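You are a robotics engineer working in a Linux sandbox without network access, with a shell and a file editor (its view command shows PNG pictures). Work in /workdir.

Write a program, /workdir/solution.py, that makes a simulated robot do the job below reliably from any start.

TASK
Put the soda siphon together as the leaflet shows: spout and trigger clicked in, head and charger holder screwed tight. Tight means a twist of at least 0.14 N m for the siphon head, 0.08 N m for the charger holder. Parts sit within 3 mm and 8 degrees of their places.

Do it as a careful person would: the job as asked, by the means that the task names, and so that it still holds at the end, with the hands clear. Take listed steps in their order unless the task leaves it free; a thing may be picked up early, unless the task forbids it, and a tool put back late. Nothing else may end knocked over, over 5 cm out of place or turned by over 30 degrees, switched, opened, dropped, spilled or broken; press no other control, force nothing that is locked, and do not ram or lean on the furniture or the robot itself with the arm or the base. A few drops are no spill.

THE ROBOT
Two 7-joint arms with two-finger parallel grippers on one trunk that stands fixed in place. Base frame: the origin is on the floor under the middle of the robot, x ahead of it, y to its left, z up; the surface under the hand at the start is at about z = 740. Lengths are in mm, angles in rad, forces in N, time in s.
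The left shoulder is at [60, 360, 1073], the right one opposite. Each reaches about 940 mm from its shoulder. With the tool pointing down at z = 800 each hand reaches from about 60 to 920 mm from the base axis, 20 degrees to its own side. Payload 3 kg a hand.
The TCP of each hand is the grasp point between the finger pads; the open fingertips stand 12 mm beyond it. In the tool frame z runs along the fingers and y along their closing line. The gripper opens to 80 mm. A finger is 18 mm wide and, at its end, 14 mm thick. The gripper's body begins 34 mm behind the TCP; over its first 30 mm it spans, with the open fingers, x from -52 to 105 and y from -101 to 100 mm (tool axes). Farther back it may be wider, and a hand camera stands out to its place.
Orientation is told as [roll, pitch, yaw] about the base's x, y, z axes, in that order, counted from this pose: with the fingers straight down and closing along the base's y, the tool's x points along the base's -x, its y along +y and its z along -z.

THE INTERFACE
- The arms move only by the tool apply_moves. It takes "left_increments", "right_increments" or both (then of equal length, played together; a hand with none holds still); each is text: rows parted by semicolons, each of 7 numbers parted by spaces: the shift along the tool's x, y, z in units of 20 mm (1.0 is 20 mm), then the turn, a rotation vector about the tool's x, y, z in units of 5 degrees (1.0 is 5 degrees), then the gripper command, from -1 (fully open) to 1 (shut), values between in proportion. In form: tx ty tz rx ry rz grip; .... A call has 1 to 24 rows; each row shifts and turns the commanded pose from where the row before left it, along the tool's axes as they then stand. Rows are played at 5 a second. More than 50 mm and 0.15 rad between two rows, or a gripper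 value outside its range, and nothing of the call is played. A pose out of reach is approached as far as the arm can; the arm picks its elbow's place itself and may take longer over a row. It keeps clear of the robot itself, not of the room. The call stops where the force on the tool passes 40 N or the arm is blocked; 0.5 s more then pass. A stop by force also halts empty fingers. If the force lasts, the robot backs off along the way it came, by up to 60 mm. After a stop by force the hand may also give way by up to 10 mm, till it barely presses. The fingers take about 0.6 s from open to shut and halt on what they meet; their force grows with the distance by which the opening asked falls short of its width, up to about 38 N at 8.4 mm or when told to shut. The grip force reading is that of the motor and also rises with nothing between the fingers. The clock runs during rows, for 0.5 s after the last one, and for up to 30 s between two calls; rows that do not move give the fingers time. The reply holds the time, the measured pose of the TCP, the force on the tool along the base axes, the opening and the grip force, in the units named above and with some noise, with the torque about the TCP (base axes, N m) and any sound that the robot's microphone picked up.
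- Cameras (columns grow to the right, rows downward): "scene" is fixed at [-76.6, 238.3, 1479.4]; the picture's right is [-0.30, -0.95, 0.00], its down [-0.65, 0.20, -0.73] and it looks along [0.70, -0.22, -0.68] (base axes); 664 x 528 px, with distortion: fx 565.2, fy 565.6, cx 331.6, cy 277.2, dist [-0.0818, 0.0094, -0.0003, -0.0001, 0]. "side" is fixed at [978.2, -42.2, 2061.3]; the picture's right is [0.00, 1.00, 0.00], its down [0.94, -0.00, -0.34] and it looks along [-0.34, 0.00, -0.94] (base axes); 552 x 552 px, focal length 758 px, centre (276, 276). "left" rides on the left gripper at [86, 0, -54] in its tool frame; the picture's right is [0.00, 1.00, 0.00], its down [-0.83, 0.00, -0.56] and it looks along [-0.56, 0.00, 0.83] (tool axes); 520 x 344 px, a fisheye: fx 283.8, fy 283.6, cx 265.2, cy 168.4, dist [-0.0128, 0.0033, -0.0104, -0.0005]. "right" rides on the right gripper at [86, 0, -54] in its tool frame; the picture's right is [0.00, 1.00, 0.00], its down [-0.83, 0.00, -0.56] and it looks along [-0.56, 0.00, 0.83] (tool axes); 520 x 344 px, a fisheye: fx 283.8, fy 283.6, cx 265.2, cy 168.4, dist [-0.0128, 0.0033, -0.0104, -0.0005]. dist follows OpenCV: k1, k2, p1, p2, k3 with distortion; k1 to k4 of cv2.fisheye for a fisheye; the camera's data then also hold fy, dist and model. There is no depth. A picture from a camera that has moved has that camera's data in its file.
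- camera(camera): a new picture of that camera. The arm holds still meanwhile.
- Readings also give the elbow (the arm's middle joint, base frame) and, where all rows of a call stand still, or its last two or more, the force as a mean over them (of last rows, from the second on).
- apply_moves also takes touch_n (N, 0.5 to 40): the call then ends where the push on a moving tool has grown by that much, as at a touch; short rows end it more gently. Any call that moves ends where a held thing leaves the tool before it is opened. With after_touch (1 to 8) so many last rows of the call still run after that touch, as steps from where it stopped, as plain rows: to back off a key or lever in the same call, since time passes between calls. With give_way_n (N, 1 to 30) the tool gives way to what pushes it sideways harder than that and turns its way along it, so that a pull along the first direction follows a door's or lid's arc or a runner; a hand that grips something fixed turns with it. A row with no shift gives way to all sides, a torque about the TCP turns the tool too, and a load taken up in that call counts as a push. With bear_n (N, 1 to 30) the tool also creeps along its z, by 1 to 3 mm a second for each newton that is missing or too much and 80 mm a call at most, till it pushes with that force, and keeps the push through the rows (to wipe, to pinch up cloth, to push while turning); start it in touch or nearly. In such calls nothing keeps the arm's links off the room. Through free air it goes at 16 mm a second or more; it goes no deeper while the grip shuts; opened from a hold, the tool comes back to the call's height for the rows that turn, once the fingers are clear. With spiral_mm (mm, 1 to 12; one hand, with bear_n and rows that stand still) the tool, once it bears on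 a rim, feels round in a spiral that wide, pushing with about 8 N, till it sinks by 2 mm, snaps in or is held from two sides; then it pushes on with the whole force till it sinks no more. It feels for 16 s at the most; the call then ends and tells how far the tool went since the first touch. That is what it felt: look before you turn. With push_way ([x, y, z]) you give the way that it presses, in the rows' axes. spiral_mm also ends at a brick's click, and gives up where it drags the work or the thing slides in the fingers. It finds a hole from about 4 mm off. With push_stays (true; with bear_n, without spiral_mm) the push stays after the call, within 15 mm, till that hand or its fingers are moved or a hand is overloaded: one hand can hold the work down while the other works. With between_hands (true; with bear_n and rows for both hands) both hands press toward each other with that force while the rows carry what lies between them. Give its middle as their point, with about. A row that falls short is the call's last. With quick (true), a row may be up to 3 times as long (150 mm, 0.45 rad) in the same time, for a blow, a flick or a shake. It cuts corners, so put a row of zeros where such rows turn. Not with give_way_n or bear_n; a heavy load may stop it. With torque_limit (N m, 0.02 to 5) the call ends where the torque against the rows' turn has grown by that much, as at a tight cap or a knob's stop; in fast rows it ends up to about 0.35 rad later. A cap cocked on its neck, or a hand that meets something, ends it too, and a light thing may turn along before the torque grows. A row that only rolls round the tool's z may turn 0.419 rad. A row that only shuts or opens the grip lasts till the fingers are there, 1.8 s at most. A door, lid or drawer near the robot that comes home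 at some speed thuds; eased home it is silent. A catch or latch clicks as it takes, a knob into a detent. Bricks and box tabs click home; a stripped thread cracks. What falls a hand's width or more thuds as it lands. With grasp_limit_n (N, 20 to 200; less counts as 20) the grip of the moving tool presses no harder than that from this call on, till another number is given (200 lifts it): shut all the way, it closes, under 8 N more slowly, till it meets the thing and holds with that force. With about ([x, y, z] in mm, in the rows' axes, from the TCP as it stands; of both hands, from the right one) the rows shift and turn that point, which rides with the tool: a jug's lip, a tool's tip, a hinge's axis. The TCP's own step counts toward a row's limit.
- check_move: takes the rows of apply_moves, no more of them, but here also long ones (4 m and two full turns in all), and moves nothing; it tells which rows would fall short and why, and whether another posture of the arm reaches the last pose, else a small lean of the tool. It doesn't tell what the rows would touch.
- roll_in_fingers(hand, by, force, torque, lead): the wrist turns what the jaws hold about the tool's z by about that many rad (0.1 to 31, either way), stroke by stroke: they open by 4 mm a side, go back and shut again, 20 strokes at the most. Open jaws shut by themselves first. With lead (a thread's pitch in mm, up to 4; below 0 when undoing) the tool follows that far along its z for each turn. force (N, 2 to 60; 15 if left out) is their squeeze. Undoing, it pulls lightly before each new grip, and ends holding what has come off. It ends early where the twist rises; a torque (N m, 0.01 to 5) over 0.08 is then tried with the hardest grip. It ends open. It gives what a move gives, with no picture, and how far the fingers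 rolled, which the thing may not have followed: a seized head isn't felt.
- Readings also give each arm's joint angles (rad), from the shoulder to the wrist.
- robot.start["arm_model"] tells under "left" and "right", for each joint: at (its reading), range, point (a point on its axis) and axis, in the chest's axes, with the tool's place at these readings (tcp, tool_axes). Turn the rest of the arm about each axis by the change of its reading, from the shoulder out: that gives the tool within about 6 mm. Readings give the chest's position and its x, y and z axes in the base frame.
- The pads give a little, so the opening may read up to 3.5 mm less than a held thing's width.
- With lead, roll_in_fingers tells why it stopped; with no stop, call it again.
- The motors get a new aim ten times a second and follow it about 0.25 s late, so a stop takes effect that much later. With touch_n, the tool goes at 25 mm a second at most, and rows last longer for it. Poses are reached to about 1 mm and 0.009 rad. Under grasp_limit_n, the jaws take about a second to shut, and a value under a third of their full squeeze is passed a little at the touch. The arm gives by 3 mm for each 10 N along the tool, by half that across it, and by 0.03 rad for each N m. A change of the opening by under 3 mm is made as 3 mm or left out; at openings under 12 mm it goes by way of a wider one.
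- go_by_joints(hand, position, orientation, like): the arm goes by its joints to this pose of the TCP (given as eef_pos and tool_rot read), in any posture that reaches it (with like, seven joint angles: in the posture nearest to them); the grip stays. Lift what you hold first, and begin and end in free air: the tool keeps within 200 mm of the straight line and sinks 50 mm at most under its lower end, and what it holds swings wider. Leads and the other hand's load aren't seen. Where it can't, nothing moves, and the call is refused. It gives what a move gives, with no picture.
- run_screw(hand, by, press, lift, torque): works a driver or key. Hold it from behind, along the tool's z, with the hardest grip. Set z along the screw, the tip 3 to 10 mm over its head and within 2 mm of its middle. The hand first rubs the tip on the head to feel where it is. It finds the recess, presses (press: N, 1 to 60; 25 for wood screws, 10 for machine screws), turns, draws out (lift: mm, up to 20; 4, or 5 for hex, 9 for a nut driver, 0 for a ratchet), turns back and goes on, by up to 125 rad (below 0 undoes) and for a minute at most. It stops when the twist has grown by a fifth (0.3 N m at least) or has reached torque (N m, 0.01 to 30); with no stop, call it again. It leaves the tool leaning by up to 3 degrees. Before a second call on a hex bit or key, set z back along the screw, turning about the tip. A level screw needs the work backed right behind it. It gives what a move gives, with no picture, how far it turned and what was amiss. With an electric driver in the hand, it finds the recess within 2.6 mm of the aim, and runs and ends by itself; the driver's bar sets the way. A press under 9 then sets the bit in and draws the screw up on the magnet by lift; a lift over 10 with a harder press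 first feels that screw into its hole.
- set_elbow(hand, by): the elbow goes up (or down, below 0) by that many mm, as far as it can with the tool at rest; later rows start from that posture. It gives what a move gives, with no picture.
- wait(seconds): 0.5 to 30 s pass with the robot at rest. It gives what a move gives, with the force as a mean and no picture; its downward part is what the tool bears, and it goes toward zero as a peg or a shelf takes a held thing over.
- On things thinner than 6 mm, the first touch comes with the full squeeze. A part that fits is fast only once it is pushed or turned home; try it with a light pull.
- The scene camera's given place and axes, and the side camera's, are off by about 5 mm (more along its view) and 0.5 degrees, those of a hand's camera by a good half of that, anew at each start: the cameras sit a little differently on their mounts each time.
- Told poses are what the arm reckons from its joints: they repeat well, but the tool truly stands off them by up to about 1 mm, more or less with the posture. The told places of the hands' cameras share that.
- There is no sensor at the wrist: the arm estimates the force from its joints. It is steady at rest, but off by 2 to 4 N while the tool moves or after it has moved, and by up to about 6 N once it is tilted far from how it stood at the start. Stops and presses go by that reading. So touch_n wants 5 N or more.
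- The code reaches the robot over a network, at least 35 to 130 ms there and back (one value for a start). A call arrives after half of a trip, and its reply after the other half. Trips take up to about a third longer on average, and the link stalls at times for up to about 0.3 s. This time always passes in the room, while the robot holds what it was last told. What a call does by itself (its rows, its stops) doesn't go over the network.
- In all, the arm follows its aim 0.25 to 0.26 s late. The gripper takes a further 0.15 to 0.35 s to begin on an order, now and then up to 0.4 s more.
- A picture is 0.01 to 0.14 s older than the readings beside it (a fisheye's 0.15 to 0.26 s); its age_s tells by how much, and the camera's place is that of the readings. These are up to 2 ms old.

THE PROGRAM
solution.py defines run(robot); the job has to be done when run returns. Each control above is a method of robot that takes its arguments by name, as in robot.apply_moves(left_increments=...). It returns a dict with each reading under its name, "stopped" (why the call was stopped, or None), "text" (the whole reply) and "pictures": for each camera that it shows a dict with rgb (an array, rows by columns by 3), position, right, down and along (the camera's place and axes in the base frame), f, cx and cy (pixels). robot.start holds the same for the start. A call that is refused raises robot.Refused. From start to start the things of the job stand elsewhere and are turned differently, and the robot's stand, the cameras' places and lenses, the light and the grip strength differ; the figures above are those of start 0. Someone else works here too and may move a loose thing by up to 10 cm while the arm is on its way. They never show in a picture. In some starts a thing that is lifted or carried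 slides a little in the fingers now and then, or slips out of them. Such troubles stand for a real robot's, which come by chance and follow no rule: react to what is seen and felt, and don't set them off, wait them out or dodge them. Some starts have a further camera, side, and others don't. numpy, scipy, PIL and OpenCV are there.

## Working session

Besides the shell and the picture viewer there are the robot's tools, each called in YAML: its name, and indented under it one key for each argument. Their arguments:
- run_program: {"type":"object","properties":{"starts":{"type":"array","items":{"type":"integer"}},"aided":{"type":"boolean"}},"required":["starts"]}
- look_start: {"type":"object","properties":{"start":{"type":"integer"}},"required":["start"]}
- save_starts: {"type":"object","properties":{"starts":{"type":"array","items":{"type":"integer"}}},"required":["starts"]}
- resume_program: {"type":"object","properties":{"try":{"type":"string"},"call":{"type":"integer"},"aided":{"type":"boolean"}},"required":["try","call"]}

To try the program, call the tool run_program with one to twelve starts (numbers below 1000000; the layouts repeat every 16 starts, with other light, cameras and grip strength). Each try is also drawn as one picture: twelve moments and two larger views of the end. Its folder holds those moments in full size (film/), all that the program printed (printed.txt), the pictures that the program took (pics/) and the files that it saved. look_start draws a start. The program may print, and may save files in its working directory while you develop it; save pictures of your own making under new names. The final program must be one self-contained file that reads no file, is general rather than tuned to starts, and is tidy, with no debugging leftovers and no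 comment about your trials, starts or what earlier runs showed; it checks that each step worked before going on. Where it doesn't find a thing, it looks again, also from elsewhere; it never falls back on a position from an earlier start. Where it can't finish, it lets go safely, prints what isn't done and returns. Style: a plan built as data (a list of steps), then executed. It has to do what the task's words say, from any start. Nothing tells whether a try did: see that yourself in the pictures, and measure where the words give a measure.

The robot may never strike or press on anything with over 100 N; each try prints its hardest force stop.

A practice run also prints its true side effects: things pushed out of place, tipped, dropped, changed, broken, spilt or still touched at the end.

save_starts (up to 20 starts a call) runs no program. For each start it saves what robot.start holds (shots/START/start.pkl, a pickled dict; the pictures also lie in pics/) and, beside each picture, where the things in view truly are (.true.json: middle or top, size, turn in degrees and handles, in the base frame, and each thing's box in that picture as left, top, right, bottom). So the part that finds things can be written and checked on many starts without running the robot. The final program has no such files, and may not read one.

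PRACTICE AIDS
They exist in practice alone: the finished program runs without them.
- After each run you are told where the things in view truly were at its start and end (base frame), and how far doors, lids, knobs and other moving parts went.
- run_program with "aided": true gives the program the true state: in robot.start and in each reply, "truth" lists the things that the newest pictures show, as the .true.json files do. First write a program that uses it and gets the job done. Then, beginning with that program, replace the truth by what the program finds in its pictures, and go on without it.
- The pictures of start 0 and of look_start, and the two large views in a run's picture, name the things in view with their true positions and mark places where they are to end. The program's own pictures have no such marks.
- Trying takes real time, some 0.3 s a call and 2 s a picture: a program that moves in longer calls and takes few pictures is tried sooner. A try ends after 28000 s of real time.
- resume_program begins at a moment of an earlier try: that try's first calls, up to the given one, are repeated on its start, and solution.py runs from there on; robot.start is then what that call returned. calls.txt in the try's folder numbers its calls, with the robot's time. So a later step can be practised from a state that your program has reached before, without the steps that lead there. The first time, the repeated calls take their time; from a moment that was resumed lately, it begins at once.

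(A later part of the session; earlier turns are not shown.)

```bash
cd /workdir && cat src/g_pilot.py
```

```text
# ---------------------------------------------------------------- what stands where, and ways round it

FAR = 25.0
HEADROOM = 335.0
TABLE_GUESS = 740.0
TABLE_REACH, WELL_INSIDE = 860.0, 170.0


def gap_to(solids, balls, far=FAR):
    """The room between some solids and each set of balls, up to a far one."""
    flat = balls.reshape(-1, 4)
    gaps = np.full(len(flat), float(far))
    x, y, z, radius = np.ascontiguousarray(flat.T)
    for solid in solids:
        middle, extent = solid.frame[:3, 3], np.abs(solid.frame[:3, :3]) @ solid.half + far
        near = np.flatnonzero(z - radius < middle[2] + extent[2])
        near = near[(np.abs(x[near] - middle[0]) - radius[near] < extent[0])
                    & (np.abs(y[near] - middle[1]) - radius[near] < extent[1])]
        gaps[near] = np.minimum(gaps[near], solid.distance(flat[near, :3]) - radius[near])
    return gaps.reshape(balls.shape[:-1]).min(-1)


def ball_solids(balls):
    return [Solid(pose(ball[:3]), (ball[3],) * 3, True) for ball in balls]


@dataclass
class Scene:
    """What is known of the things on the table."""
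    table: float = TABLE_GUESS
    places: dict = field(default_factory=dict)
    away: set = field(default_factory=set)  # held or lost: their places are only where they were last
    siphon: list = field(default_factory=lambda: ["bottle"])
    clutter: list = field(default_factory=list)
    margin: float = 5.0  # kept round the clutter
    decoys: list = field(default_factory=list)
    ground: np.ndarray = None  # where the things were found, and so where there is table

    def knows(self, name):
        return name in self.places and name not in self.away

    def group(self, name):
        return self.siphon if name in self.siphon else [name]

    def note(self, name, place):
        """Notes a thing's place; what is joined with it goes along."""
        if name in self.places:
            change = place @ inverse(self.places[name])
            self.places.update({other: change @ self.places[other] for other in self.group(name)})
        self.places[name] = place
        self.away.discard(name)

    def join(self, name, place):
        self.note(name, place)
        self.siphon.append(name)

    def lose(self, name, place):
        self.places[name] = place
        self.away.add(name)

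    def doubt(self, name):
        """Notes that a thing may not be where it was taken to be."""
        self.away.add(name)
        self.decoys.append((name, self.places[name][:3, 3]))

    def home(self, name):
        return self.places[JOINTS[name].host] @ JOINTS[name].home

    def once_joined(self, name):
        """The scene as it will be with one more part in the siphon."""
        return replace(self, places=self.places | {name: self.home(name)}, away=self.away - {name},
                       siphon=self.siphon + [name])

    def hulls(self, names):
        return [solid.moved(self.places[name]) for name in names if self.knows(name) for solid in SHAPES[name].hull]

    def cores(self, names):
        return [solid.moved(self.places[name]) for name in names if self.knows(name) for solid in SHAPES[name].core]

    def solids(self, without=()):
        return [solid.grown(self.margin) for solid in self.clutter] + self.hulls(set(self.places) - set(without))

    def blockers(self, name):
        """The big things that may hide a thing from a camera."""
        others = {"bottle", "block", "head"} - set(self.group(name))
        return self.clutter[:1] + [solid for solid in self.cores(others) if min(solid.half) > 5]

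    def on_block(self, name, place):
        """Whether a part lies over the drying block's plate."""
        if name in ("block", "bottle") or not self.knows("block"):
            return False
        points = carry(inverse(self.places["block"]) @ place, SHAPES[name].points)
        return bool(np.all(np.abs(points[:, :2]) < SHAPES["block"].size[:2] / 2 + 2, 1).any())

    def has_room(self, name, balls, without=()):
        """Whether a thing could fill some balls, for all else that is known."""
        others = set(self.places) - {*without, *self.group(name)}
        return name == "block" or gap_to(self.clutter[1:] + self.hulls(others), balls) > -3

    def may_be_at(self, name, place):
        """Whether there is room there, and the place has not been doubted twice."""
        doubts = sum(name == other and norm(place[:3, 3] - spot) < 8 for other, spot in self.decoys)
        balls = carry_balls([place], SHAPES[name].balls)[0]
        return doubts < 2 and self.has_room(name, balls, ["block"] * (name == "tube"))


@dataclass
class Route:
    """Poses from free air down to a goal, with the posture at the first."""
    hand: str
    poses: np.ndarray
    joints: np.ndarray
    index: int
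    merit: float


def best_route(routes):
    return max(routes, key=lambda route: route.merit, default=None)


def rider(opening, load=None):
    """Balls round a hand and its load; those of the hand's body keep some more distance."""
    balls = [HAND_BALLS + [0, 0, 0, 3], finger_balls(opening)]
    if load:
        balls.append(carry_balls([load.seat], SHAPES[load.name].balls)[0])
    return np.vstack(balls)


def hand_solids(tool, opening):
    return [solid.moved(tool) for solid in HAND_BODY + finger_solids(opening)]


class Pilot:
    """Plans and makes the arms' ways through free air."""

    def __init__(self, body, scene):
        self.body, self.scene = body, scene
        self.loads = dict.fromkeys(HANDS)
        self.parked = dict.fromkeys(HANDS, False)
        self.exits = {}  # poses by way of which hands have to leave where they are
        self.goals = {}  # the pose that each hand set out for last
        self.mishaps = []  # hands and their goals when something went wrong

    def imagining(self, scene):
        """A pilot that plans for another scene."""
        pilot = copy.copy(self)
        pilot.scene = scene
        return pilot

    def holder(self):
        """The hand that holds a part, if any does."""
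        return next((hand for hand, load in self.loads.items() if load), None)

    def dread(self, hand, tools):
        """A cost for each pose, by how often something went wrong at about that pose."""
        costs = np.zeros(tools.shape[:-2])
        for place in (place for other, place in self.mishaps if other == hand):
            alike = np.einsum("...ab,ab->...", tools[..., :3, :3], place[:3, :3]) > 2.8
            costs += 4 * (alike & (norm(tools[..., :3, 3] - place[:3, 3]) < 30))
        return costs

    def brink(self, points):
        """How near some points are to where a falling part would be lost: 1 at that border, 0 well inside it."""
        table = np.vstack([self.scene.ground] + [solid.balls(30)[:, :3] for solid in self.scene.clutter[:1]])
        reach = np.min([norm((points - arm.shoulder)[..., :2]) for arm in self.body.arms.values()], 0)
        return np.maximum(1 - np.minimum(depth_among(table, points), TABLE_REACH - reach) / WELL_INSIDE, 0)

    def held_place(self, hand):
        return self.body.tool(hand) @ self.loads[hand].seat

    def hand_solids(self, hand):
        return hand_solids(self.body.tool(hand), self.body.opening(hand))

    def arm_solids(self, hand):
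        """A whole arm as it stands."""
        load = self.loads[hand]
        held = [solid.moved(self.held_place(hand)) for solid in SHAPES[load.name].hull] if load else []
        return self.hand_solids(hand) + held + ball_solids(self.body.arms[hand].balls(self.body.joints(hand))[0])

    def lift_needed(self, tools, balls):
        """How far the poses have to rise until all that rides on them is well above everything on the table."""
        top = max([self.scene.table + HEADROOM] + [self.scene.places[name][2, 3] + SHAPES[name].size[2] + 70
                                                   for name in self.scene.siphon[1:]])
        return np.maximum(top - lowest(tools, balls), 0)

    def routes(self, hand, ways, balls, solids, costs=0.0, least=1.0, high_balls=None):
        """The usable ones of some ways (each a few poses), best first; each starts in free air."""
        ways, arm, solids = np.asarray(ways), self.body.arms[hand], solids + [self.body.arms[OTHER[hand]].foot]
        gates = raised(ways[:, 0], self.lift_needed(ways[:, 0], balls if high_balls is None else high_balls))
        ways = np.concatenate([arm.within_reach(gates)[:, None], ways], 1)
        gaps, margins, joints = np.full(len(ways), FAR), np.ones(len(ways)), np.zeros((len(ways), 7))
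        left = np.flatnonzero((arm.stretch(ways.reshape(-1, 4, 4)).reshape(len(ways), -1) < FULL_STRETCH).all(1))
        for stage in range(ways.shape[1] - 1, -1, -1):
            for share in {0: (0,), 1: np.linspace(0, 0.9, 9) ** 1.5}.get(stage, (0, 0.12, 0.3, 0.6)):
                riding = carry_balls(ways[left, stage], balls)
                riding[..., :3] += share * (ways[left, stage - 1] - ways[left, stage])[:, None, :3, 3]
                gaps[left] = np.minimum(gaps[left], gap_to(solids, riding))
                left = left[(gaps[left] > least) & ((riding[..., 2] - riding[..., 3]).min(1) > self.scene.table + 0.5)]
            if len(left) == 0:
                return []
            joints[left], ok = arm.solve(ways[left, stage], None if stage == ways.shape[1] - 1 else joints[left])
            margins[left] = np.minimum(margins[left], arm.margin(joints[left]))
            links = arm.balls(joints[left]) + [0, 0, 0, 5]
            gaps[left] = np.minimum(gaps[left], gap_to(solids, links))
            left = left[ok & (margins[left] > 0.04) & (gaps[left] > least)
                        & ((links[..., 2] - links[..., 3]).min(1) > self.scene.table)]
        merit = (2 * np.log(np.clip(gaps, 0.1, 15) / 15) + 2 * np.log(np.clip(margins, 0.01, 0.4) / 0.4)
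                 - self.dread(hand, ways).max(1) - costs)
        return [Route(hand, ways[k], joints[k], k, merit[k]) for k in sorted(left, key=lambda k: -merit[k])]

    def check_load(self, hand):
        load = self.loads[hand]
        if load and self.body.opening(hand) < 2:
            self.scene.lose(load.name, self.held_place(hand))
            self.loads[hand] = None
            raise Trouble(f"the {load.name} slipped out of the {hand} hand")

    def arrive(self, hand, stopped):
        """Checks the load after a move, and hands on why the move was stopped."""
        self.parked[hand] = False
        if stopped and self.loads[hand]:
            self.body.call("wait", seconds=2.0 if "left the tool" in stopped else 0.8)
        self.check_load(hand)
        return stopped

    def feel(self, hand, targets, step, touch):
        """Goes slowly through the targets; tells whether it met something."""
        return bool(self.arrive(hand, self.body.follow(hand, targets, step, touch_n=touch)))

    def move(self, hand, targets, step=25.0, **options):
        if stopped := self.arrive(hand, self.body.follow(hand, targets, step, **options)):
            raise Trouble(f"the {hand} hand was stopped: {stopped}")

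    def aim(self, hand, point, target):
        """Brings a point of the tool's frame to a target, making up for what the arm falls short."""
        for _ in range(3):
            miss = target - carry(self.body.tool(hand), point)
            if norm(miss[:2]) < 0.6 and abs(miss[2]) < 1:
                break
            self.move(hand, [pose(miss - unit(miss) * min(norm(miss) / 2, 0.5)) @ self.body.tool(hand)])

    def ease(self, hand):
        """Takes back a downward push."""
        for _ in range(3):
            if (push := self.body.force(hand)[2]) < 5:
                break
            self.move(hand, [raised(self.body.tool(hand), 0.35 * push)], 4)

    def draw_in(self, hand):
        """Carries a part away from the brink, as far as there is room, before it is taken higher."""
        balls = rider(self.body.opening(hand), self.loads[hand])
        solids = self.scene.solids() + [solid.grown(8) for solid in self.scene.hulls(self.scene.siphon)]
        steps = np.array([length * heading(way) + height * Z for length in (50, 110, 170)
                          for way in range(0, 360, 30) for height in (25, 90, 170)])
        for _ in range(3):
            here = self.body.tool(hand)
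            costs = 12 * (self.brink(here[:3, 3] + steps) - self.brink(here[:3, 3])) + norm(steps) / 100
            ways = [[pose(share * step) @ here for share in np.linspace(1, 0.06, 8)] for step in steps[costs < 0]]
            routes = ways and self.routes(hand, ways, balls, solids, costs[costs < 0], 4)
            if not routes or routes[0].merit < 0:
                break
            self.move(hand, [routes[0].poses[1]], 15)

    def rise(self, hand):
        if hand in self.exits:
            self.move(hand, [self.exits.pop(hand)])
        here = self.body.tool(hand)[None]
        lift = self.lift_needed(here, rider(self.body.opening(hand), self.loads[hand]))[0]
        if lift > 5:
            self.move(hand, self.body.arms[hand].within_reach([raised(here[0], lift * k / 3) for k in (1, 2, 3)]), 30)

    def swing(self, hand, target, joints, splits=1):
        """Goes through free air to a pose in a posture; in two halves, if the whole way is refused."""
        self.rise(hand)
        try:
            stopped = self.body.swing(hand, target, joints)
        except Refusal:
            if not splits:
                raise
            arm, halfway = self.body.arms[hand], (self.body.joints(hand) + joints) / 2
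            tools = arm.tools(halfway)
            tools = arm.within_reach(raised(tools, self.lift_needed(tools, rider(WIDEST, self.loads[hand]))))
            self.swing(hand, tools[0], arm.solve(tools, halfway)[0][0], splits - 1)
            self.swing(hand, target, joints, splits - 1)
            return
        if self.arrive(hand, stopped):
            raise Trouble(f"the {hand} arm was stopped: {stopped}")

    def park(self, hand):
        if not self.parked[hand]:
            arm = self.body.arms[hand]
            target = pose(arm.shoulder + [240, np.sign(arm.shoulder[1]) * 160, 180], TOOL_DOWN)
            self.swing(hand, target, arm.solve([target])[0][0], 2)
            self.parked[hand] = True

    def enter(self, route, stages=1):
        """Swings to the route's start and goes down its first stages."""
        self.goals[route.hand] = route.poses[-1]
        self.swing(route.hand, route.poses[0], route.joints)
        self.move(route.hand, route.poses[1:1 + stages])
        if norm((self.body.tool(route.hand) - route.poses[stages])[:3, 3]) > 12:
            raise Trouble(f"the {route.hand} arm falls short")

    def back_off(self, hand, distance=55.0):
        self.move(hand, [self.body.tool(hand) @ shift(z=-distance)], 15)
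```

```bash
cd /workdir && cat src/h_scout.py src/z_plan.py
```

```text
# ---------------------------------------------------------------- looking for things and at them

# Sights of the left hand, mirrored for the right: x of the spot looked at, the view's heading, its lean.
SWEEP = [(350, 0, 10), (560, 0, 35), (820, -15, 38), (760, -70, 22), (560, -90, 35), (360, -130, 28),
         (480, 180, 25), (420, 70, 25), (720, 35, 25)]
OVERVIEW = (260, 40, -160)
SEARCH_ORDER = ("bottle", "tube", "head", "holder", "sleeve", "seal", "trigger", "spout", "charger")


class Scout:
    """Finds and measures the things with the hand cameras."""

    def __init__(self, pilot):
        self.pilot, self.body, self.scene = pilot, pilot.body, pilot.scene
        self.middle = np.array([580.0, 0.0, 0.0])
        self.sightings = {}

    def tour(self, hand, sights, height=400.0):
        """Pictures of the table from free air; a sight is x, y, heading and lean."""
        self.pilot.park(OTHER[hand])
        arm, views = self.body.arms[hand], []
        if not self.pilot.loads[hand]:
            self.pilot.rise(hand)
            self.body.jaws(hand, WIDEST)
        for x, y, way, lean in sights:
            spot, way = np.array([x, y, self.scene.table]), heading(way)
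            tool = camera_at(spot + height * (Z - way * np.tan(np.radians(lean))), spot, way)[None]
            tool = raised(tool, self.pilot.lift_needed(tool, rider(WIDEST, self.pilot.loads[hand])))
            tool = arm.within_reach(tool)
            joints, ok = arm.solve(tool)
            if ok[0] and arm.margin(joints)[0] > 0.05:
                try:
                    self.pilot.swing(hand, tool[0], joints[0], 0)
                except Refusal:
                    continue
                views.append(self.body.look(hand))
        return views

    def sweep(self):
        return [view for hand, side in zip(HANDS, (1, -1))
                for view in self.tour(hand, [(x, self.middle[1], side * way, lean) for x, way, lean in SWEEP])]

    def look_round(self, spot):
        hand = min(HANDS, key=lambda h: norm(self.body.arms[h].shoulder - spot) + 200 * bool(self.pilot.loads[h]))
        outward = bearing(spot - self.body.arms[hand].shoulder)
        return self.tour(hand, [(*spot[:2], outward + way, lean)
                                for way, lean in ((-120, 20), (-55, 25), (0, 12), (0, 35), (55, 25), (120, 20))])

    def survey(self):
        """Finds the bottle, looks the table over round it, calibrates the cameras and finds all things."""
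        views = []
        for hand, side in zip(HANDS, (1, -1)):
            views += self.tour(hand, [(520, side * y, 0, 15) for y in OVERVIEW], 520)
            bottle = find("bottle", [Z], views, self.scene, self.middle, 650)
            if bottle.score > FOUND:
                self.middle[1] = bottle.place[1, 3]
                break
        views = self.sweep()
        self.body.mounts, offsets, spots = calibrate(views)
        views = [view.recalibrated(self.body.mounts[view.hand], offsets[view.hand]) for view in views]
        self.body.offsets = {hand: self.body.offsets[hand] + offsets[hand] for hand in HANDS}
        self.map(views, spots)

    def map(self, views, spots):
        self.scene.clutter = find_leaflet(spots, self.scene.table)
        for name in SEARCH_ORDER:
            self.spot(name, views, self.middle, 450, [USUAL_RESTS[name]])
        if not self.scene.knows("bottle"):
            raise Missing("the bottle is nowhere to be seen")
        rises = [fit(SHAPES[name], place, self.sightings[name], (2, 2, 4, 0, 0, 0), 3.0,
                     self.scene.blockers(name)).place[2, 3] - place[2, 3]
                 for name, place in self.scene.places.items() if not self.scene.on_block(name, place)]
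        self.scene.table += np.median(rises)
        self.scene.places = {name: raised(place, np.median(rises)) for name, place in self.scene.places.items()}
        self.scene.ground = np.array([carry(place, SHAPES[name].middle) for name, place in self.scene.places.items()])

    def spot(self, name, views, middle, radius, rests, dropped=False):
        """Looks for a thing in some views; rests are sets of sides that may be up."""
        fits = []
        if name == "tube" and self.spot("block", views, middle, radius, [[Z]]):
            place, blockers = self.scene.places["block"] @ TUBE_HOLE, self.scene.blockers(name)
            near = nearest_views(views, carry(place, SHAPES[name].middle), blockers)
            if self.scene.may_be_at(name, place):
                fits.append(fit(SHAPES[name], place, near, (2, 2, 1, 1, 1, 0), 3.0, blockers))
        if best_of(fits).score < FOUND:
            fits += [find(name, ups, views, self.scene, middle, radius) for ups in rests]
        if dropped and (near := nearest_views(views, self.scene.home(name)[:3, 3], [])):
            fits.append(judged(name, self.measure(name, self.scene.home(name), near), near, self.screens([name])))
        found = best_of(fits)
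        if found.score < FOUND:
            return False
        self.scene.note(name, found.place)
        self.sightings[name] = nearest_views(views, carry(found.place, SHAPES[name].middle), self.scene.blockers(name))
        return True

    def need(self, name):
        """Looks for a lost thing: round where it was last, then over the whole table."""
        if self.scene.knows(name):
            return
        rests = [USUAL_RESTS[name]] + [[up] for up in FALLEN_RESTS[name]]
        last = carry(self.scene.places[name], SHAPES[name].middle) if name in self.scene.places else None
        dropped = last is not None and name in JOINTS and norm((last - self.scene.home(name)[:3, 3])[:2]) < 100
        if not (last is not None and self.spot(name, self.look_round(last), last, 220, rests, dropped)
                or self.spot(name, self.sweep(), self.middle, 550, rests)):
            raise Missing(f"the {name} is nowhere to be seen")
        if name == "bottle" and "head" in self.scene.siphon:
            self.follow_siphon(self.sightings[name], 180)

    def confirm(self, name, hand):
        """Measures a loose part from close above; gives its place if that is much as it was known."""
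        view, shape, place = self.body.look(hand), SHAPES[name], self.scene.places[name]
        spread, blockers = freedom(name, place, self.scene), self.scene.blockers(name)
        found = best_of(fit(shape, start, [view], spread, 6.0, blockers)
                        for start in [place] + [place @ twin for twin in TWINS.get(name, [])])
        if found.score < FOUND:
            self.scene.doubt(name)
            raise Trouble(f"the {name} is not where it was")
        found = fit(shape, found.place, [view] + self.sightings[name], spread, 2.0, blockers)
        self.scene.note(name, found.place)
        if norm(carry(found.place, shape.points) - carry(place, shape.points)).max() > 12:
            self.sightings[name] = []
            raise Trouble(f"the {name} lies otherwise than it did")
        return found.place

    def screens(self, without=()):
        """The hands, their loads and the siphon, as far as they hide other things."""
        solids = self.scene.cores(set(self.scene.siphon) - set(without))
        for hand, load in self.pilot.loads.items():
            solids += self.pilot.hand_solids(hand)
            if load and load.name not in without:
                solids += [solid.moved(self.pilot.held_place(hand)) for solid in SHAPES[load.name].core]
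        return solids

    def follow_load(self, hand, views):
        """Measures how a part sits between the fingers, where it may have slid or swung."""
        load, tool = self.pilot.loads[hand], self.body.tool(hand)
        starts = [tool @ turn(Y, angle) @ load.seat for angle in sorted(range(-40, 41, 5), key=abs)]
        found = track(SHAPES[load.name], starts, lattice((-14, 0, -14), (14, 0, 14), 2) @ tool[:3, :3].T, views,
                      (2, 0.6, 2, 1.5, 4, 1.5), self.screens([load.name]), tool)
        if found.score < FOUND:
            raise Trouble(f"the {load.name} cannot be made out in the {hand} hand")
        load.grip = replace(load.grip, pose=inverse(found.place) @ tool)

    def follow_siphon(self, views, most_turn=28, covers=()):
        """Measures where the siphon stands and, once it has its head, how it is turned."""
        if "head" in self.scene.siphon:
            name, spread = "head", (2, 2, 0.5, 0, 0, 4)
            spins = sorted(range(-most_turn, most_turn + 1, 4), key=abs) + [180] * (self.scene.siphon[-1] == "head")
        else:
            name, spread, spins = "bottle", (2, 2, 0, 0, 0, 0), [0]
        place = self.scene.places[name]
        found = track(SHAPES[name], [place @ turn(Z, spin) for spin in spins], lattice((-16, -16, 0), (16, 16, 0), 2),
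                      views, spread, [*self.screens([name]), *covers], place)
        if found.score < FOUND:
            self.scene.away.add("bottle")
            raise Trouble("the siphon is not where it was")
        self.scene.note(name, found.place)
        self.scene.places["bottle"][2, 3] = self.scene.table

    def measure(self, name, place, views):
        """Fits a part that should sit in the siphon at about a place, but may stand high or lean."""
        shape, blockers = SHAPES[name], self.screens([name])
        starts = [place] + [place @ turn(heading(way), 18) for way in range(0, 360, 45)]
        spread = (2, 2, 3, 4, 4, 3 * (name not in ROUND))
        found = track(shape, starts, lattice((-6, -6, -2), (6, 6, 14), 2), views, spread, blockers)
        looks_like_its_seat = name == "seal"
        return judged(name, found, views, blockers) if looks_like_its_seat else found

    def watch(self, hand, point, tools):
        """Posts the other hand where its camera sees a point from the side, clear of some poses of this one."""
        opening = self.body.opening(hand)
        busy = self.pilot.arm_solids(hand) + [solid for tool in tools for solid in hand_solids(tool, opening)]
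        screens = self.scene.hulls(self.scene.siphon) + self.pilot.hand_solids(hand) + self.scene.clutter[:1]
        screens = [solid for solid in screens if solid.distance(point) > 0]
        ways, costs = [], []
        for distance, dip, way in itertools.product((190, 230, 280, 340), (12, 25, 38, 50), range(0, 360, 15)):
            sight = heading(way) * np.cos(np.radians(dip)) - Z * np.sin(np.radians(dip))
            eye = point - distance * sight
            if not any(solid.hides(point[None], eye)[0] for solid in screens):
                tool = camera_at(eye, point, Z)
                ways.append([pose(-60 * heading(way)) @ tool, tool])
                costs.append(distance / 40 + 3 * (dip > 40) + 4 * (1 - abs(sight @ tools[0][:3, 1])))
        solids = self.scene.solids() + [solid.grown(15) for solid in busy]
        route = best_route(self.pilot.routes(OTHER[hand], ways, rider(WIDEST), solids, np.array(costs)) if ways else [])
        if not route:
            raise Trouble(f"the {OTHER[hand]} hand finds no place to watch from")
        self.body.jaws(route.hand, WIDEST)
        self.pilot.enter(route, 2)
        self.pilot.exits[route.hand] = route.poses[1]

    def both_look(self, hand):
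        return [self.body.look(hand), self.body.look(OTHER[hand])]


# ---------------------------------------------------------------- the plan

ATTEMPTS, SEARCHES = 12, 3


@dataclass(frozen=True)
class Step:
    text: str
    action: object
    parts: tuple = ()


PLAN = [
    Step("find the parts", Fitter.survey),
    Step("put the sleeve into the bottle's neck", Fitter.put_in, ("sleeve",)),
    Step("put the seal into the neck", Fitter.put_in, ("seal",)),
    Step("put the dip tube through the seal", Fitter.put_in, ("tube",)),
    *(Step(f"have the {name} within easy reach", Fitter.make_handy, (name,))
      for name in ("spout", "trigger", "charger", "holder")),
    Step("set the head on the neck", Fitter.put_in, ("head",)),
    Step("screw the head tight", Fitter.screw, ("head",)),
    Step("click the spout in", Fitter.put_in, ("spout",)),
    Step("click the trigger in", Fitter.put_in, ("trigger",)),
    Step("stand the charger in the head", Fitter.put_in, ("charger",)),
    Step("set the holder over the charger", Fitter.put_in, ("holder",)),
    Step("screw the holder tight", Fitter.screw, ("holder",)),
]
LAST_STEP = Step("take the hands clear", Fitter.clear_away)


def carry_out(step, fitter):
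    """Tries a step until it has worked, now and then from a new grip; tells whether it has."""
    fitter.start_afresh()
    searches = 0
    for attempt in range(ATTEMPTS):
        try:
            if attempt:
                fitter.recover(new_grip=attempt % 3 == 0)
            step.action(fitter, *step.parts)
            return True
        except Trouble as trouble:
            print(f"Trying to {step.text}: {trouble}")
            searches += isinstance(trouble, Missing)
            if searches == SEARCHES:
                break
    return False


def run(robot):
    fitter = Fitter(Porter(Scout(Pilot(Body(robot), Scene()))))
    undone = list(itertools.dropwhile(lambda step: carry_out(step, fitter), PLAN))
    if not carry_out(LAST_STEP, fitter):
        undone.append(LAST_STEP)
    print("Not done: " + "; ".join(step.text for step in undone) if undone else "The siphon is put together.")
```

```bash
cd /workdir && cat src/a_geometry.py src/b_things.py
```

```text
"""Puts the soda siphon together with two arms and their hand cameras."""

import copy
import itertools
from dataclasses import dataclass, field, replace
from functools import cache, cached_property

import cv2
import numpy as np
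from numpy.linalg import inv as inverse
from scipy import ndimage
from scipy.spatial import ConvexHull
from scipy.spatial.transform import Rotation

# ---------------------------------------------------------------- geometry
# A pose is a 4 x 4 matrix; lengths are in mm.

X, Y, Z = np.eye(3)
HANDS = ("left", "right")
OTHER = {"left": "right", "right": "left"}
TOOL_DOWN = np.diag([-1.0, 1.0, -1.0])


class Trouble(Exception):
    """A step did not work; it may be tried again."""


class Refusal(Trouble):
    """The robot would not take a call, and nothing moved."""


class Missing(Trouble):
    """A search of the whole table did not turn a thing up."""


def norm(v):
    return np.sqrt(np.einsum("...k,...k->...", v, v))


def unit(v):
    v = np.asarray(v, float)
    return v / np.maximum(norm(v), 1e-12)[..., None]


def pose(position=(0, 0, 0), axes=np.eye(3)):
    out = np.eye(4)
    out[:3, :3], out[:3, 3] = axes, position
    return out


def shift(x=0.0, y=0.0, z=0.0):
    return pose((x, y, z))


def turn(axis, degrees):
    return pose(axes=Rotation.from_rotvec(unit(axis) * np.radians(degrees)).as_matrix())


def nudge(six):
    """The pose of a shift and a rotation vector."""
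    return pose(six[:3], Rotation.from_rotvec(six[3:]).as_matrix())


def raised(frames, height):
    frames = np.array(frames)
    frames[..., 2, 3] += height
    return frames


def shifted(frames, steps):
    """Poses moved by steps along the base's axes."""
    frames = np.array(np.broadcast_to(frames, (len(steps), 4, 4)))
    frames[:, :3, 3] += steps
    return frames


def carry(frame, points):
    return np.asarray(points, float) @ frame[:3, :3].T + frame[:3, 3]


def axes_zy(z, y):
    z = unit(z)
    y = unit(y - z * np.dot(y, z))
    return np.column_stack([np.cross(y, z), y, z])


def heading(degrees):
    return np.array([np.cos(np.radians(degrees)), np.sin(np.radians(degrees)), 0.0])


def bearing(v):
    return np.degrees(np.arctan2(v[1], v[0]))


def rotation_between(a, b):
    """The rotation vector that takes pose a to pose b, in a's axes."""
    return Rotation.from_matrix(a[:3, :3].T @ b[:3, :3]).as_rotvec()


def between(a, b, step, angle):
    """Evenly spaced poses from a (left out) to b."""
    spin, way = rotation_between(a, b), b[:3, 3] - a[:3, 3]
    count = int(max(1, np.ceil(norm(way) / step), np.ceil(norm(spin) / angle)))
    return [pose(a[:3, 3] + way * s, a[:3, :3] @ Rotation.from_rotvec(spin * s).as_matrix())
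            for s in np.arange(1, count + 1) / count]


def lattice(low, high, step):
    lines = [np.linspace(a, b, int(np.ceil((b - a) / step)) + 1) for a, b in zip(low, high)]
    return np.stack(np.meshgrid(*lines, indexing="ij"), -1).reshape(-1, len(lines))


def depth_among(others, points):
    """How far some points lie inside the outline of others, seen from above."""
    sides = ConvexHull(others[:, :2]).equations
    return -(points[..., :2] @ sides[:, :2].T + sides[:, 2]).max(-1)


@dataclass
class Solid:
    """A box, or a cylinder along z, about the origin of its frame."""
    frame: np.ndarray
    half: tuple
    round: bool = False

    def distance(self, points):
        x, y, z = np.abs(np.tensordot(self.frame[:3, :3], points - self.frame[:3, 3], (0, -1)))
        across = [np.hypot(x, y) - self.half[0]] if self.round else [x - self.half[0], y - self.half[1]]
        over = np.array(across + [z - self.half[2]])
        return np.sqrt(np.sum(np.maximum(over, 0) ** 2, 0)) + np.minimum(over.max(0), 0)

    def hides(self, points, eye, shrink=0.5):
        """Whether it stands between each point and the eye."""
        start = (points - self.frame[:3, 3]) @ self.frame[:3, :3]
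        way = (eye - points) @ self.frame[:3, :3]
        way = np.where(np.abs(way) < 1e-9, 1e-9, way)
        half = np.maximum(np.array(self.half) - shrink, 0.01)
        a, b = (-half - start) / way, (half - start) / way
        enter, leave = np.minimum(a, b).max(1), np.maximum(a, b).min(1)
        if self.round:
            square = np.sum(way[:, :2] ** 2, 1)
            middle = -np.sum(start[:, :2] * way[:, :2], 1) / square
            spread = np.sqrt(np.maximum(middle ** 2 - (np.sum(start[:, :2] ** 2, 1) - half[0] ** 2) / square, 0))
            enter, leave = np.maximum(enter, middle - spread), np.minimum(leave, middle + spread)
        return (leave > np.maximum(enter, 0)) & (enter < 1)

    def moved(self, frame):
        return Solid(frame @ self.frame, self.half, self.round)

    def grown(self, margin):
        return Solid(self.frame, tuple(np.add(self.half, margin)), self.round)

    def balls(self, radius):
        """Balls (x, y, z, r) that fill it."""
        radius = min(radius, *self.half)
        inner = np.array(self.half) - radius
        points = lattice(-inner, inner, radius * 1.3)
        if self.round:
            points[:, :2] *= (inner[0] / np.maximum(norm(points[:, :2]), max(inner[0], 1e-9)))[:, None]
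        return np.column_stack([carry(self.frame, points), np.full(len(points), radius)])


def box(low, high, frame=np.eye(4)):
    low, high = np.array(low, float), np.array(high, float)
    return Solid(frame @ pose((low + high) / 2), tuple((high - low) / 2))


def cylinder(radius, bottom, top, frame=np.eye(4)):
    return Solid(frame @ shift(z=(bottom + top) / 2), (radius, radius, (top - bottom) / 2), True)


# ---------------------------------------------------------------- the things of the job
# Each shape has z up as it sits in the finished siphon; spout and trigger point along their y.

NECK_TOP = 180.0
WING_TOP = 42.0
BOSS_TOP = 56.0
TENON = 12.0
PLATE_TOP = 8.0
LEAFLET_LENGTH = 310.0
SOCKETS = {"spout": shift(0, 33, WING_TOP), "trigger": shift(0, -35, WING_TOP) @ turn(Z, 180)}
TUBE_HOLE = shift(55, 45, PLATE_TOP)
SPOUT_PIPE = shift(0, 7, 11) @ turn(X, -90)
SPOUT_END = SPOUT_PIPE @ shift(z=24.5) @ turn(X, -47)
LEVER = shift(0, 7, 13.3) @ turn(X, 15)
DOME = [(8.9 * np.cos(a), 56.3 + 8.7 * np.sin(a)) for a in np.radians([0, 18, 36, 54, 72])]

SHAPES = {
    "bottle": Shape(3).turned([(0, 0), (44.7, 0), (44.7, 125.4), (38, 144), (29.1, 154.8), (19.6, 164.2),
                               (19.6, NECK_TOP), (15.7, NECK_TOP), (15.7, 171)]).hollowed(15.7, 9),
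    "block": (Shape(4).block((-80, -70, 0), (80, 70, PLATE_TOP)).block((-80, 20, PLATE_TOP), (80, 70, 40))
              .block((-46, -56, PLATE_TOP), (-24, -34, 22)).block((25, -58, PLATE_TOP), (45, -32, 22))
              .ring(10.5, 40, shift(0, 45)).ring(9.4, 40, shift(-55, 45))),
    "sleeve": Shape(1.5).turned([(0, 0), (9.9, 0), (9.9, 60), (15, 60), (15, 63), (6.3, 63), (6.3, 50)]),
    "seal": Shape(1.5).turned([(0, 0), (14.9, 0), (14.9, 9), (5.8, 9), (5.8, 0)]),
    "tube": Shape(2).turned([(0, 0), (4.5, 0), (4.5, 168.5), (8.9, 168.5), (8.9, 182), (0, 182)]),
    "head": (Shape(1.5).turned([(0, 0), (24.4, 0), (24.9, 40), (10.7, 42.5), (10.7, BOSS_TOP), (6.4, BOSS_TOP),
                                (4.7, 54)])
             .block((-8.2, 24.5, 22.4), (8.2, 41.2, WING_TOP)).slot(SOCKETS["spout"][:3, 3], (8.7, 8.7))
             .block((-6.7, -45.2, 22.4), (6.7, -24.5, WING_TOP)).slot(SOCKETS["trigger"][:3, 3], (5.6, 12.7))),
    "spout": (Shape(1.2).block((-6.6, -6.6, 0), (6.6, 6.6, 16.6)).block((-3.8, -3.8, -11.8), (3.8, 3.8, 0))
              .turned([(3.5, 0), (3.5, 24.5)], SPOUT_PIPE).turned([(3.5, 0), (3.5, 16), (0, 16)], SPOUT_END)),
    "trigger": (Shape(1.2).block((-6.5, -7.3, 0), (6.5, 7.3, 16.9)).block((-2.4, -5.8, -TENON), (2.4, 5.8, 0))
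                .block((-7.2, 0, -2.3), (7.2, 39.1, 2.3), LEVER)),
    "charger": Shape(1.5).turned([(0, 0), (4.2, 0), (4.2, 10.2), (8.9, 20.2)] + DOME + [(0, 65)]),
    "holder": Shape(2).turned([(11.3, 10), (11.3, 0), (14.8, 0), (14.8, 70.3), (11.3, 75), (0, 75)]),
}

ROUND = ("bottle", "sleeve", "seal", "tube", "charger", "holder")

# Turns that leave a thing looking much the same.
TWINS = {"head": [turn(Z, 180)], "holder": [shift(z=75) @ turn(Y, 180) @ turn(Z, 180)]}

# Which way is up, in a thing's own axes: as it is laid out, and as it may lie after a fall.
USUAL_RESTS = dict.fromkeys(SHAPES, [Z]) | {
    "spout": [(side, -0.085, 0) for side in (-1, 1)],
    "trigger": [(side, -0.015, 0.075) for side in (-1, 1)],
    "tube": [(1, 0, 0.026)],
    "holder": [X],
}
FALLEN_RESTS = dict.fromkeys(SHAPES, []) | {
    "sleeve": [(1, 0, 0.085), -Z],
    "seal": [X],
    "head": [-Z] + [(x * a, y * b, z) for x, y, z in ((0.92, 0.39, 0), (0.7, 0.255, -0.664))
                    for a in (-1, 1) for b in (-1, 1)],
    "spout": [(0, -0.362, -0.932), Y],
    "trigger": [(0, 0.167, -0.986), (0, -0.643, 0.766)],
    "charger": [X],
    "holder": [Z, -Z],
}

# The ranges of View.looks on each thing.
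ANY = (-9, 9)
RED = [(0.56, 9), (-9, 0.32), ANY, ANY]
STEEL = [(-0.1, 0.27), ANY, (-0.8, 9), (0.48, 9)]
PAINTS = {
    "bottle": [(-9, -0.12), ANY, ANY, ANY],
    "block": [(0.26, 0.55), (0.25, 0.6), ANY, ANY],
    "sleeve": [(-0.1, 0.14), (-9, 0.2), (0, 9), ANY],
    "seal": [(0.5, 9), (0.36, 9), ANY, ANY],
    "tube": [(-0.1, 0.2), (-9, 0.28), ANY, (0.4, 9)],
    "head": [(-0.1, 0.2), (-9, 0.2), (-9, -0.6), ANY],
    "spout": STEEL, "trigger": RED, "charger": STEEL, "holder": RED,
}
PAINT_BLUR = (0.16, 0.16, 0.4, 0.5)


@dataclass
class Joint:
    """How a part sits on the thing that takes it. Heights count from where it ends."""
    host: str
    home: np.ndarray
    clear: float  # the height at which its lower end is level with the siphon's top
    rim: float  # the height at which its lower end meets the narrow way in
    loose: float  # the greatest height at which it may be let go
    rest: float = 0.0  # the height at which it stops until it is pushed or turned home
    press: float = 0.0  # a fingertip's push, in N, that helps it home
    pitch: float = 0.0
    tight: float = 0.0  # the least twist, in N m, of a screwed part
    covers: str = None  # a part that stands loose under it, and may have come to lean


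JOINTS = {
    "sleeve": Joint("bottle", shift(z=111), 69, 60, 25, press=6),
    "seal": Joint("bottle", shift(z=174), 6, 6, 7, press=10),
    "tube": Joint("bottle", shift(z=14.5), 168.5, 168.5, 25, press=6),
    "head": Joint("bottle", shift(z=165), 32, 15, 7, rest=6, pitch=2, tight=0.14),
    "spout": Joint("head", SOCKETS["spout"], TENON, TENON, 3, rest=2.2, press=26),
    "trigger": Joint("head", SOCKETS["trigger"], TENON, TENON, 3, rest=2.2, press=26),
    "charger": Joint("head", shift(z=46), 10, 10, 2),
    "holder": Joint("head", shift(z=44), 67, 12, 6, rest=4.5, pitch=1.5, tight=0.08, covers="charger"),
}


@dataclass
class Pinch:
    """A place at which a part can be taken."""
    point: tuple
    line: np.ndarray  # the closing line; on a round part it may be turned about the axis
    width: float
    pads: list  # where the point may lie on the pads, as the tool's x and z
    lean: float = -1.0  # how far the hand may lean for putting the part in with this pinch


WIDEST = 80.0
CLEARANCE = 13.0  # how much wider than a part the fingers open
CORNERS = [(-4, 8), (4, 8)]
EDGES = [(side * x, z) for x, z in ((5.5, 7), (5.5, 8.5), (6.5, 10)) for side in (-1, 1)]
PINCHES = {
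    "sleeve": [Pinch((0, 0, 61.5), Y, 30, [(0, 7)], 60),
               Pinch((0, 0, 40), Y, 19.8, [(0, 7)] + CORNERS), Pinch((0, 0, 10), Y, 19.8, [(0, 4)])],
    "seal": [Pinch((0, 0, 6.5), Y, 29.8, [(0, 9.5), (-4, 9.5), (4, 9.5), (-1, 12), (1, 12)], 0)],
    "tube": [Pinch((0, 0, 175), Y, 17.8, [(0, 6)] + CORNERS, 60),
             *(Pinch((0, 0, z), Y, 9, [(0, 8)]) for z in (75, 100, 125))],
    "head": [Pinch((0, 0, 28), X, 49.8, [(0, 2), (0, 7)], 45),
             Pinch((0, 35, 32), X, 16.4, [(0, 7)]), Pinch((0, -37, 32), X, 13.4, [(0, 7)]),
             Pinch((0, 21, 21), Z, 42, [(0, 7)]), Pinch((0, -21, 21), Z, 42, [(0, 7)])],
    "spout": [Pinch((0, 0, 9), X, 13.4, [(0, 6), (0, 9)], 45),
              Pinch((0, 0, -6), Y, 7.6, EDGES), Pinch((0, 0, -6), X, 7.6, [(0, 7)]),
              Pinch((0, -1, 2.4), Z, 28.4, [(0, 7)] + EDGES), Pinch((0, 31, 10), X, 7, [(0, 4)])],
    "trigger": [Pinch((0, -4, 9), X, 13.6, [(0, 6), (0, 9)], 45),
                Pinch((0, 0, -6), Y, 11.6, EDGES), Pinch((0, 0, -6), X, 4.8, [(0, 7)]),
                Pinch((0, -2, 2.4), Z, 28.9, [(0, 7)] + EDGES)],
    "charger": [Pinch((0, 0, 48), Y, 17.8, [(0, 4), (0, 8)] + CORNERS, 60)],
    "holder": [Pinch((0, 0, 58), Y, 29.6, [(0, 4), (0, 8)], 60), Pinch((0, 0, 14), Y, 29.6, [(0, 4)])],
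}
GENTLE, HARDEST = 20, 200  # limits of the squeeze, in N


@dataclass(frozen=True)
class Grip:
    """A pose of the tool in a part's frame. Grips of one kind differ by a turn about a round part's axis."""
    pose: np.ndarray
    width: float
    kind: int = -1
    cost: float = 0.0
    final: bool = False  # the part can be put in with it
    firm: bool = True  # the part stays as it lay when the fingers shut

    @property
    def span(self):
        return min(self.width + CLEARANCE, WIDEST)


@dataclass
class Load:
    """A part in a hand."""
    name: str
    grip: Grip

    @property
    def seat(self):
        """The part's pose in the tool's frame."""
        return inverse(self.grip.pose)
```

```bash
cd /workdir && cat src/j_fitter.py
```

```text
# ---------------------------------------------------------------- putting parts in, and screwing them tight

FEELERS = [np.zeros(3)] * 2 + [0.9 * heading(way) for way in (0, 180, 90, 270)]
SNAP_PUSHES = (8, 12, 16, 22, 28)
RUNNING_PUSH, TIGHTENING_PUSHES = 15, (19, 24)
MOST_TWIST, TWIST_DOUBT = 0.8, 0.06
LAST_DEGREES = 45.0
MOST_OFF, MOST_ASKEW = 2.5, 7.0
MOST_LEAN = 14.0


def top_grips(name, place, height):
    """Poses of a tool that points down a part's axis."""
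    return np.array([place @ shift(z=height) @ turn(Z, spin) @ pose(axes=axes_zy(-Z, X))
                     for spin in range(0, 360, 20 if name in ROUND else 180)])


@dataclass
class Misfit:
    """How far a part is above its place, how far beside it, and by how many degrees it is askew."""
    above: float
    beside: float
    askew: float

    def within(self, height):
        return self.above < height and self.beside < MOST_OFF and self.askew < MOST_ASKEW

    def __str__(self):
        return f"{self.above:.1f} mm high, {self.beside:.1f} mm aside and {self.askew:.0f} degrees askew"


class Fitter:
    """Joins the parts to the siphon."""

    def __init__(self, porter):
        self.porter, self.scout, self.pilot = porter, porter.scout, porter.pilot
        self.body, self.scene = porter.body, porter.scene
        self.turned = dict.fromkeys(JOINTS, 0.0)

    def survey(self):
        self.scout.survey()

    def make_handy(self, name):
        self.porter.make_handy(name)

    def home_like(self, name, place):
        """A part's place in the siphon, turned as the part is now unless it is keyed."""
        home = self.scene.home(name)
        return home if name in SOCKETS else home @ turn(Z, bearing((inverse(home) @ place)[:3, 0]))

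    def misfit(self, name, place):
        home = self.home_like(name, place)
        off = carry(inverse(home), place[:3, 3])
        return Misfit(off[2], norm(off[:2]), np.degrees(norm(rotation_between(home, place))))

    def align(self, hand, planned):
        """Measures the held part and the siphon; gives the tool's pose for the part's place, and its floor."""
        views, load = self.scout.both_look(hand), self.pilot.loads[hand]
        self.pilot.check_load(hand)
        self.scout.follow_load(hand, views)
        self.scout.follow_siphon(views)
        tool = self.home_like(load.name, self.pilot.held_place(hand)) @ load.grip.pose
        floor = Prospects(self.pilot, load.name).floors(tool[None], load.grip.width)[0]
        if np.isnan(floor) or norm(rotation_between(tool, planned)) > 0.2 or norm((tool - planned)[:2, 3]) > 15:
            raise Trouble(f"the {load.name} or the siphon has shifted")
        return tool, floor

    def push(self, hand, force, rows=4):
        down = self.body.tool(hand)[:3, :3].T @ -Z
        return self.pilot.arrive(hand, self.body.rest(hand, rows, bear_n=force, push_way=down.tolist()))

    def sink(self, hand, target, step):
        """Lowers a held part, with a light push where it catches; tells whether it got down."""
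        for _ in range(2):
            met = self.pilot.feel(hand, [target], step, 5)
            if met and (self.body.tool(hand) - target)[2, 3] > 1.5:
                self.push(hand, 6, 3)
                self.pilot.ease(hand)
            if (self.body.tool(hand) - target)[2, 3] < 1.5:
                return True
        return False

    def lower(self, hand, tool, floor):
        """Takes a held part past the rim in its way, down toward its floor; tells whether it got well in."""
        load = self.pilot.loads[hand]
        rim, tip = JOINTS[load.name].rim, carry(load.seat, SHAPES[load.name].points[:, 2].min() * Z)
        ready = raised(tool, max(rim, floor) + 2.5)
        self.pilot.move(hand, [ready], 3)
        self.pilot.aim(hand, tip, carry(ready, tip))
        if self.sink(hand, raised(tool, max(rim - 5, floor)), 1.5) and rim - 5 > floor:
            self.sink(hand, raised(tool, floor), 4)
        return (self.body.tool(hand) - tool)[2, 3] < np.clip(rim - 3, floor + 1.5, floor + 5)

    def clicked(self):
        return any("snap" in sound for sound in self.body.sounds)

    def snap(self, hand):
        for force in SNAP_PUSHES:
            if self.clicked() or self.push(hand, force):
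                break
        self.pilot.ease(hand)

    def lean_of(self, name, views):
        """How far the top of a part that stands loose in the siphon is aside from where it should be."""
        place, top = self.scene.places[name], 0.83 * SHAPES[name].size[2] * Z
        found = self.scout.measure(name, place, views)
        if found.score < FOUND:
            self.scene.siphon.remove(name)
            self.scene.lose(name, raised(place, self.scene.table - place[2, 3]))
            raise Trouble(f"the {name} is no longer in its place")
        return np.clip(carry(found.place, top) - carry(place, top), -MOST_LEAN, MOST_LEAN) * (1, 1, 0)

    def approach(self, hand, tool):
        """Brings a held part to just over the rim in its way; on its way down it rights a part that it covers."""
        name = self.pilot.loads[hand].name
        joint = JOINTS[name]
        over = pose(self.lean_of(joint.covers, self.scout.both_look(hand))) @ tool if joint.covers else tool
        self.pilot.move(hand, [raised(over, joint.clear + 14), raised(over, joint.clear + 7)], 6)
        ways = [raised(over, joint.clear - 12), raised(tool, joint.clear - 15)] * bool(joint.covers)
        ways += [raised(tool, joint.rim + 7)] * (joint.rim < joint.clear)
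        if not all(self.sink(hand, target, 4) for target in ways):
            raise Trouble(f"the {name} catches on its way down")

    def insert(self, name):
        """Fetches a part, lowers it into its place and lets go; tells with which hand."""
        route = self.porter.fetch(name)
        hand, joint = route.hand, JOINTS[name]
        self.pilot.park(OTHER[hand])
        self.pilot.enter(route)
        lower_end = (joint.clear + 0.15 * SHAPES[name].size[2]) * Z
        self.scout.watch(hand, carry(self.scene.home(name), lower_end), route.poses[1:])
        tool, floor = self.align(hand, route.poses[-1])
        self.approach(hand, tool)
        self.body.sounds.clear()
        for feeler in FEELERS:
            tool, floor = self.align(hand, tool)
            if self.lower(hand, pose(feeler) @ tool, floor):
                if name in SOCKETS:
                    self.snap(hand)
                self.porter.let_go(hand)
                return hand
            self.pilot.move(hand, [raised(tool, joint.rim + 7)], 4)
        raise Trouble(f"the {name} does not go in")

    def hover(self, tools, balls, solids):
        """Brings a hand over the best of some poses on the siphon."""
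        ways = np.stack([raised(tools, 45), tools], 1)
        route = best_route(route for hand in HANDS for route in self.pilot.routes(hand, ways, balls, solids))
        if not route:
            raise Trouble("no hand can get over the siphon")
        self.pilot.park(OTHER[route.hand])
        self.pilot.enter(route)
        return route

    def visit(self, name):
        """Posts one hand's shut fingers over a part in the siphon, and the other hand beside it."""
        place = self.home_like(name, self.scene.places[name])
        top = TENON + 5 if name in SOCKETS else SHAPES[name].size[2]
        route = self.hover(top_grips(name, place, top + FINGERTIP + 14), rider(0), self.scene.solids([name]))
        self.body.jaws(route.hand, 0)
        self.scout.watch(route.hand, carry(place, top * Z), [route.poses[1], raised(route.poses[2], -14)])
        return route

    def press(self, name):
        """Pushes a part home with the fingertips; tells with which hand."""
        route = self.visit(name)
        self.pilot.feel(route.hand, [route.poses[2], raised(route.poses[2], -16)], 3, 5)
        self.push(route.hand, JOINTS[name].press, 6)
        self.pilot.move(route.hand, [route.poses[1]], 10)
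        return route.hand

    def inspect(self, name, hand, height):
        """Measures a part that should sit in the siphon, at some height over its place."""
        views = self.scout.both_look(hand)
        self.scout.follow_siphon(views, covers=[solid.moved(self.scene.home(name)) for solid in SHAPES[name].core])
        place = raised(self.home_like(name, self.scene.places[name]), height)
        found = self.scout.measure(name, place, views)
        if found.score < FOUND:
            self.scene.lose(name, raised(place, self.scene.table - place[2, 3]))
            raise Trouble(f"the {name} is not to be seen in its place")
        self.scene.lose(name, found.place)
        self.scout.sightings[name] = []
        return self.misfit(name, found.place)

    def lies_at_home(self, name):
        return name in self.scene.places and norm((self.scene.places[name] - self.scene.home(name))[:3, 3]) < 30

    def put_in(self, name):
        self.scout.need("bottle")
        joint = JOINTS[name]
        if joint.covers and joint.covers not in self.scene.siphon:
            self.put_in(joint.covers)
        if (hand := self.pilot.holder()) and self.pilot.loads[hand].name != name:
            self.porter.set_down(hand)
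        unsure = not self.scene.knows(name) and not self.pilot.holder()
        if unsure and not self.lies_at_home(name):
            self.scout.need(name)
        hand = self.visit(name).hand if unsure and self.lies_at_home(name) else self.insert(name)
        height = joint.rest if joint.pitch else 0
        for presses in range(3):
            misfit = self.inspect(name, hand, height)
            fast = name not in SOCKETS or self.clicked() or presses == 2
            if misfit.within(height + MOST_OFF) and fast:
                self.scene.join(name, raised(self.home_like(name, self.scene.places[name]), height))
                return
            if not joint.press or misfit.beside > 6 or presses == 2:
                break
            hand = self.press(name)
        if name not in SOCKETS or not self.clicked():
            self.scene.away.discard(name)
        raise Trouble(f"the {name} sits {misfit}")

    def to_go(self, name):
        """How many degrees of a part's thread should be left."""
        return 360 * JOINTS[name].rest / JOINTS[name].pitch - self.turned[name]

    def room(self, hand):
        return self.body.arms[hand].roll_room(self.body.joints(hand))[1] - 20

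    def wind(self, hand, name, degrees, step, push):
        """Turns a gripped part on, with a push to keep the bottle from turning along; tells whether it has jammed."""
        before = self.body.tool(hand)
        stopped = self.body.roll(hand, degrees, step, bear_n=push, torque_limit=MOST_TWIST)
        turned = np.degrees(rotation_between(before, self.body.tool(hand))[2])
        self.turned[name] += turned
        self.scene.places[name] = raised(self.scene.places[name] @ turn(Z, -turned), -JOINTS[name].pitch * turned / 360)
        if stopped and "torque" not in stopped:
            raise Trouble(f"the {hand} hand was stopped: {stopped}")
        return bool(stopped)

    def tighten(self, hand, name):
        """Turns a gripped part slowly under a firm push; gives the twist once it has risen and stays high."""
        idle, twists = [], []
        for push in TIGHTENING_PUSHES:
            self.push(hand, push)
            idle.append(self.body.twist(hand))
        while (room := self.room(hand)) > 6:
            if self.wind(hand, name, np.clip(self.to_go(name) + 10, 6, room), 3, TIGHTENING_PUSHES[-1]):
                return MOST_TWIST
            twists.append(self.body.twist(hand) - np.mean(idle))
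            if len(twists) > 3 and (twist := np.mean(twists[-3:])) > JOINTS[name].tight + TWIST_DOUBT:
                return twist
        return None

    def stroke(self, hand, name):
        """Turns a gripped part as far as the wrist goes; gives the twist if it has come tight."""
        while (degrees := min(self.room(hand), self.to_go(name) - LAST_DEGREES, 165)) > 10:
            if self.wind(hand, name, degrees, 22.5, RUNNING_PUSH):
                return MOST_TWIST
        return self.tighten(hand, name) if self.room(hand) > 30 else None

    def screw(self, name):
        self.scout.need("bottle")
        pinch = PINCHES[name][0]
        grip, height = Grip(np.eye(4), pinch.width), pinch.point[2] + 2
        swept = carry_balls([turn(Z, spin) for spin in range(0, 360, 30)], HAND_BALLS).reshape(-1, 4)
        hand = self.hover(top_grips(name, self.scene.places[name], height),
                          np.vstack([swept, finger_balls(grip.span + 3)]), self.scene.solids([name])).hand
        self.body.jaws(hand, grip.span + 3)
        twist = None
        while not twist:
            if self.to_go(name) < -360:
                raise Trouble(f"the {name} does not come tight")
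            self.scout.follow_siphon([self.body.look(hand)])
            room = self.body.arms[hand].roll_room(self.body.joints(hand))[0]
            tools = top_grips(name, self.scene.places[name], height)
            backs = [bearing((inverse(tool) @ self.body.tool(hand))[:3, 0]) % 360 for tool in tools]
            self.body.roll(hand, -max(back - 360 * (back > room) for back in backs))
            self.porter.reach_to(hand, min(tools, key=lambda tool: norm(rotation_between(tool, self.body.tool(hand)))))
            try:
                if not self.porter.shut(hand, grip, True):
                    raise Trouble(f"the {hand} hand missed the {name}")
                twist = self.stroke(hand, name)
            finally:
                self.pilot.ease(hand)
                self.body.jaws(hand, grip.span + 3)
                self.pilot.back_off(hand, 45)
        self.scout.watch(hand, self.scene.places[name][:3, 3] + 15 * Z, [self.body.tool(hand)])
        views = self.scout.both_look(hand)
        self.scout.follow_siphon(views, 60)
        misfit = self.misfit(name, self.scout.measure(name, self.scene.places[name], views).place)
        if not misfit.within(MOST_OFF):
            raise Trouble(f"the {name} is stiff but sits {misfit}")
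        self.scene.places[name] = self.home_like(name, self.scene.places[name])
        print(f"The {name} is tight: {twist:.2f} N m after {self.turned[name]:.0f} degrees.")

    def start_afresh(self):
        self.pilot.goals, self.pilot.mishaps = {}, []
        self.body.sounds.clear()

    def withdraw(self):
        """Takes both hands up into free air, a watching one first."""
        for hand in sorted(HANDS, key=lambda hand: hand not in self.pilot.exits):
            self.pilot.rise(hand)

    def recover(self, new_grip):
        """Gets the hands out of where something went wrong, and makes them shun what they were after."""
        self.pilot.mishaps += self.pilot.goals.items()
        self.pilot.goals = {}
        self.withdraw()
        if new_grip and (hand := self.pilot.holder()):
            self.porter.set_down(hand)

    def clear_away(self):
        self.withdraw()
        if hand := self.pilot.holder():
            self.porter.set_down(hand)
        for hand in HANDS:
            self.pilot.park(hand)
```

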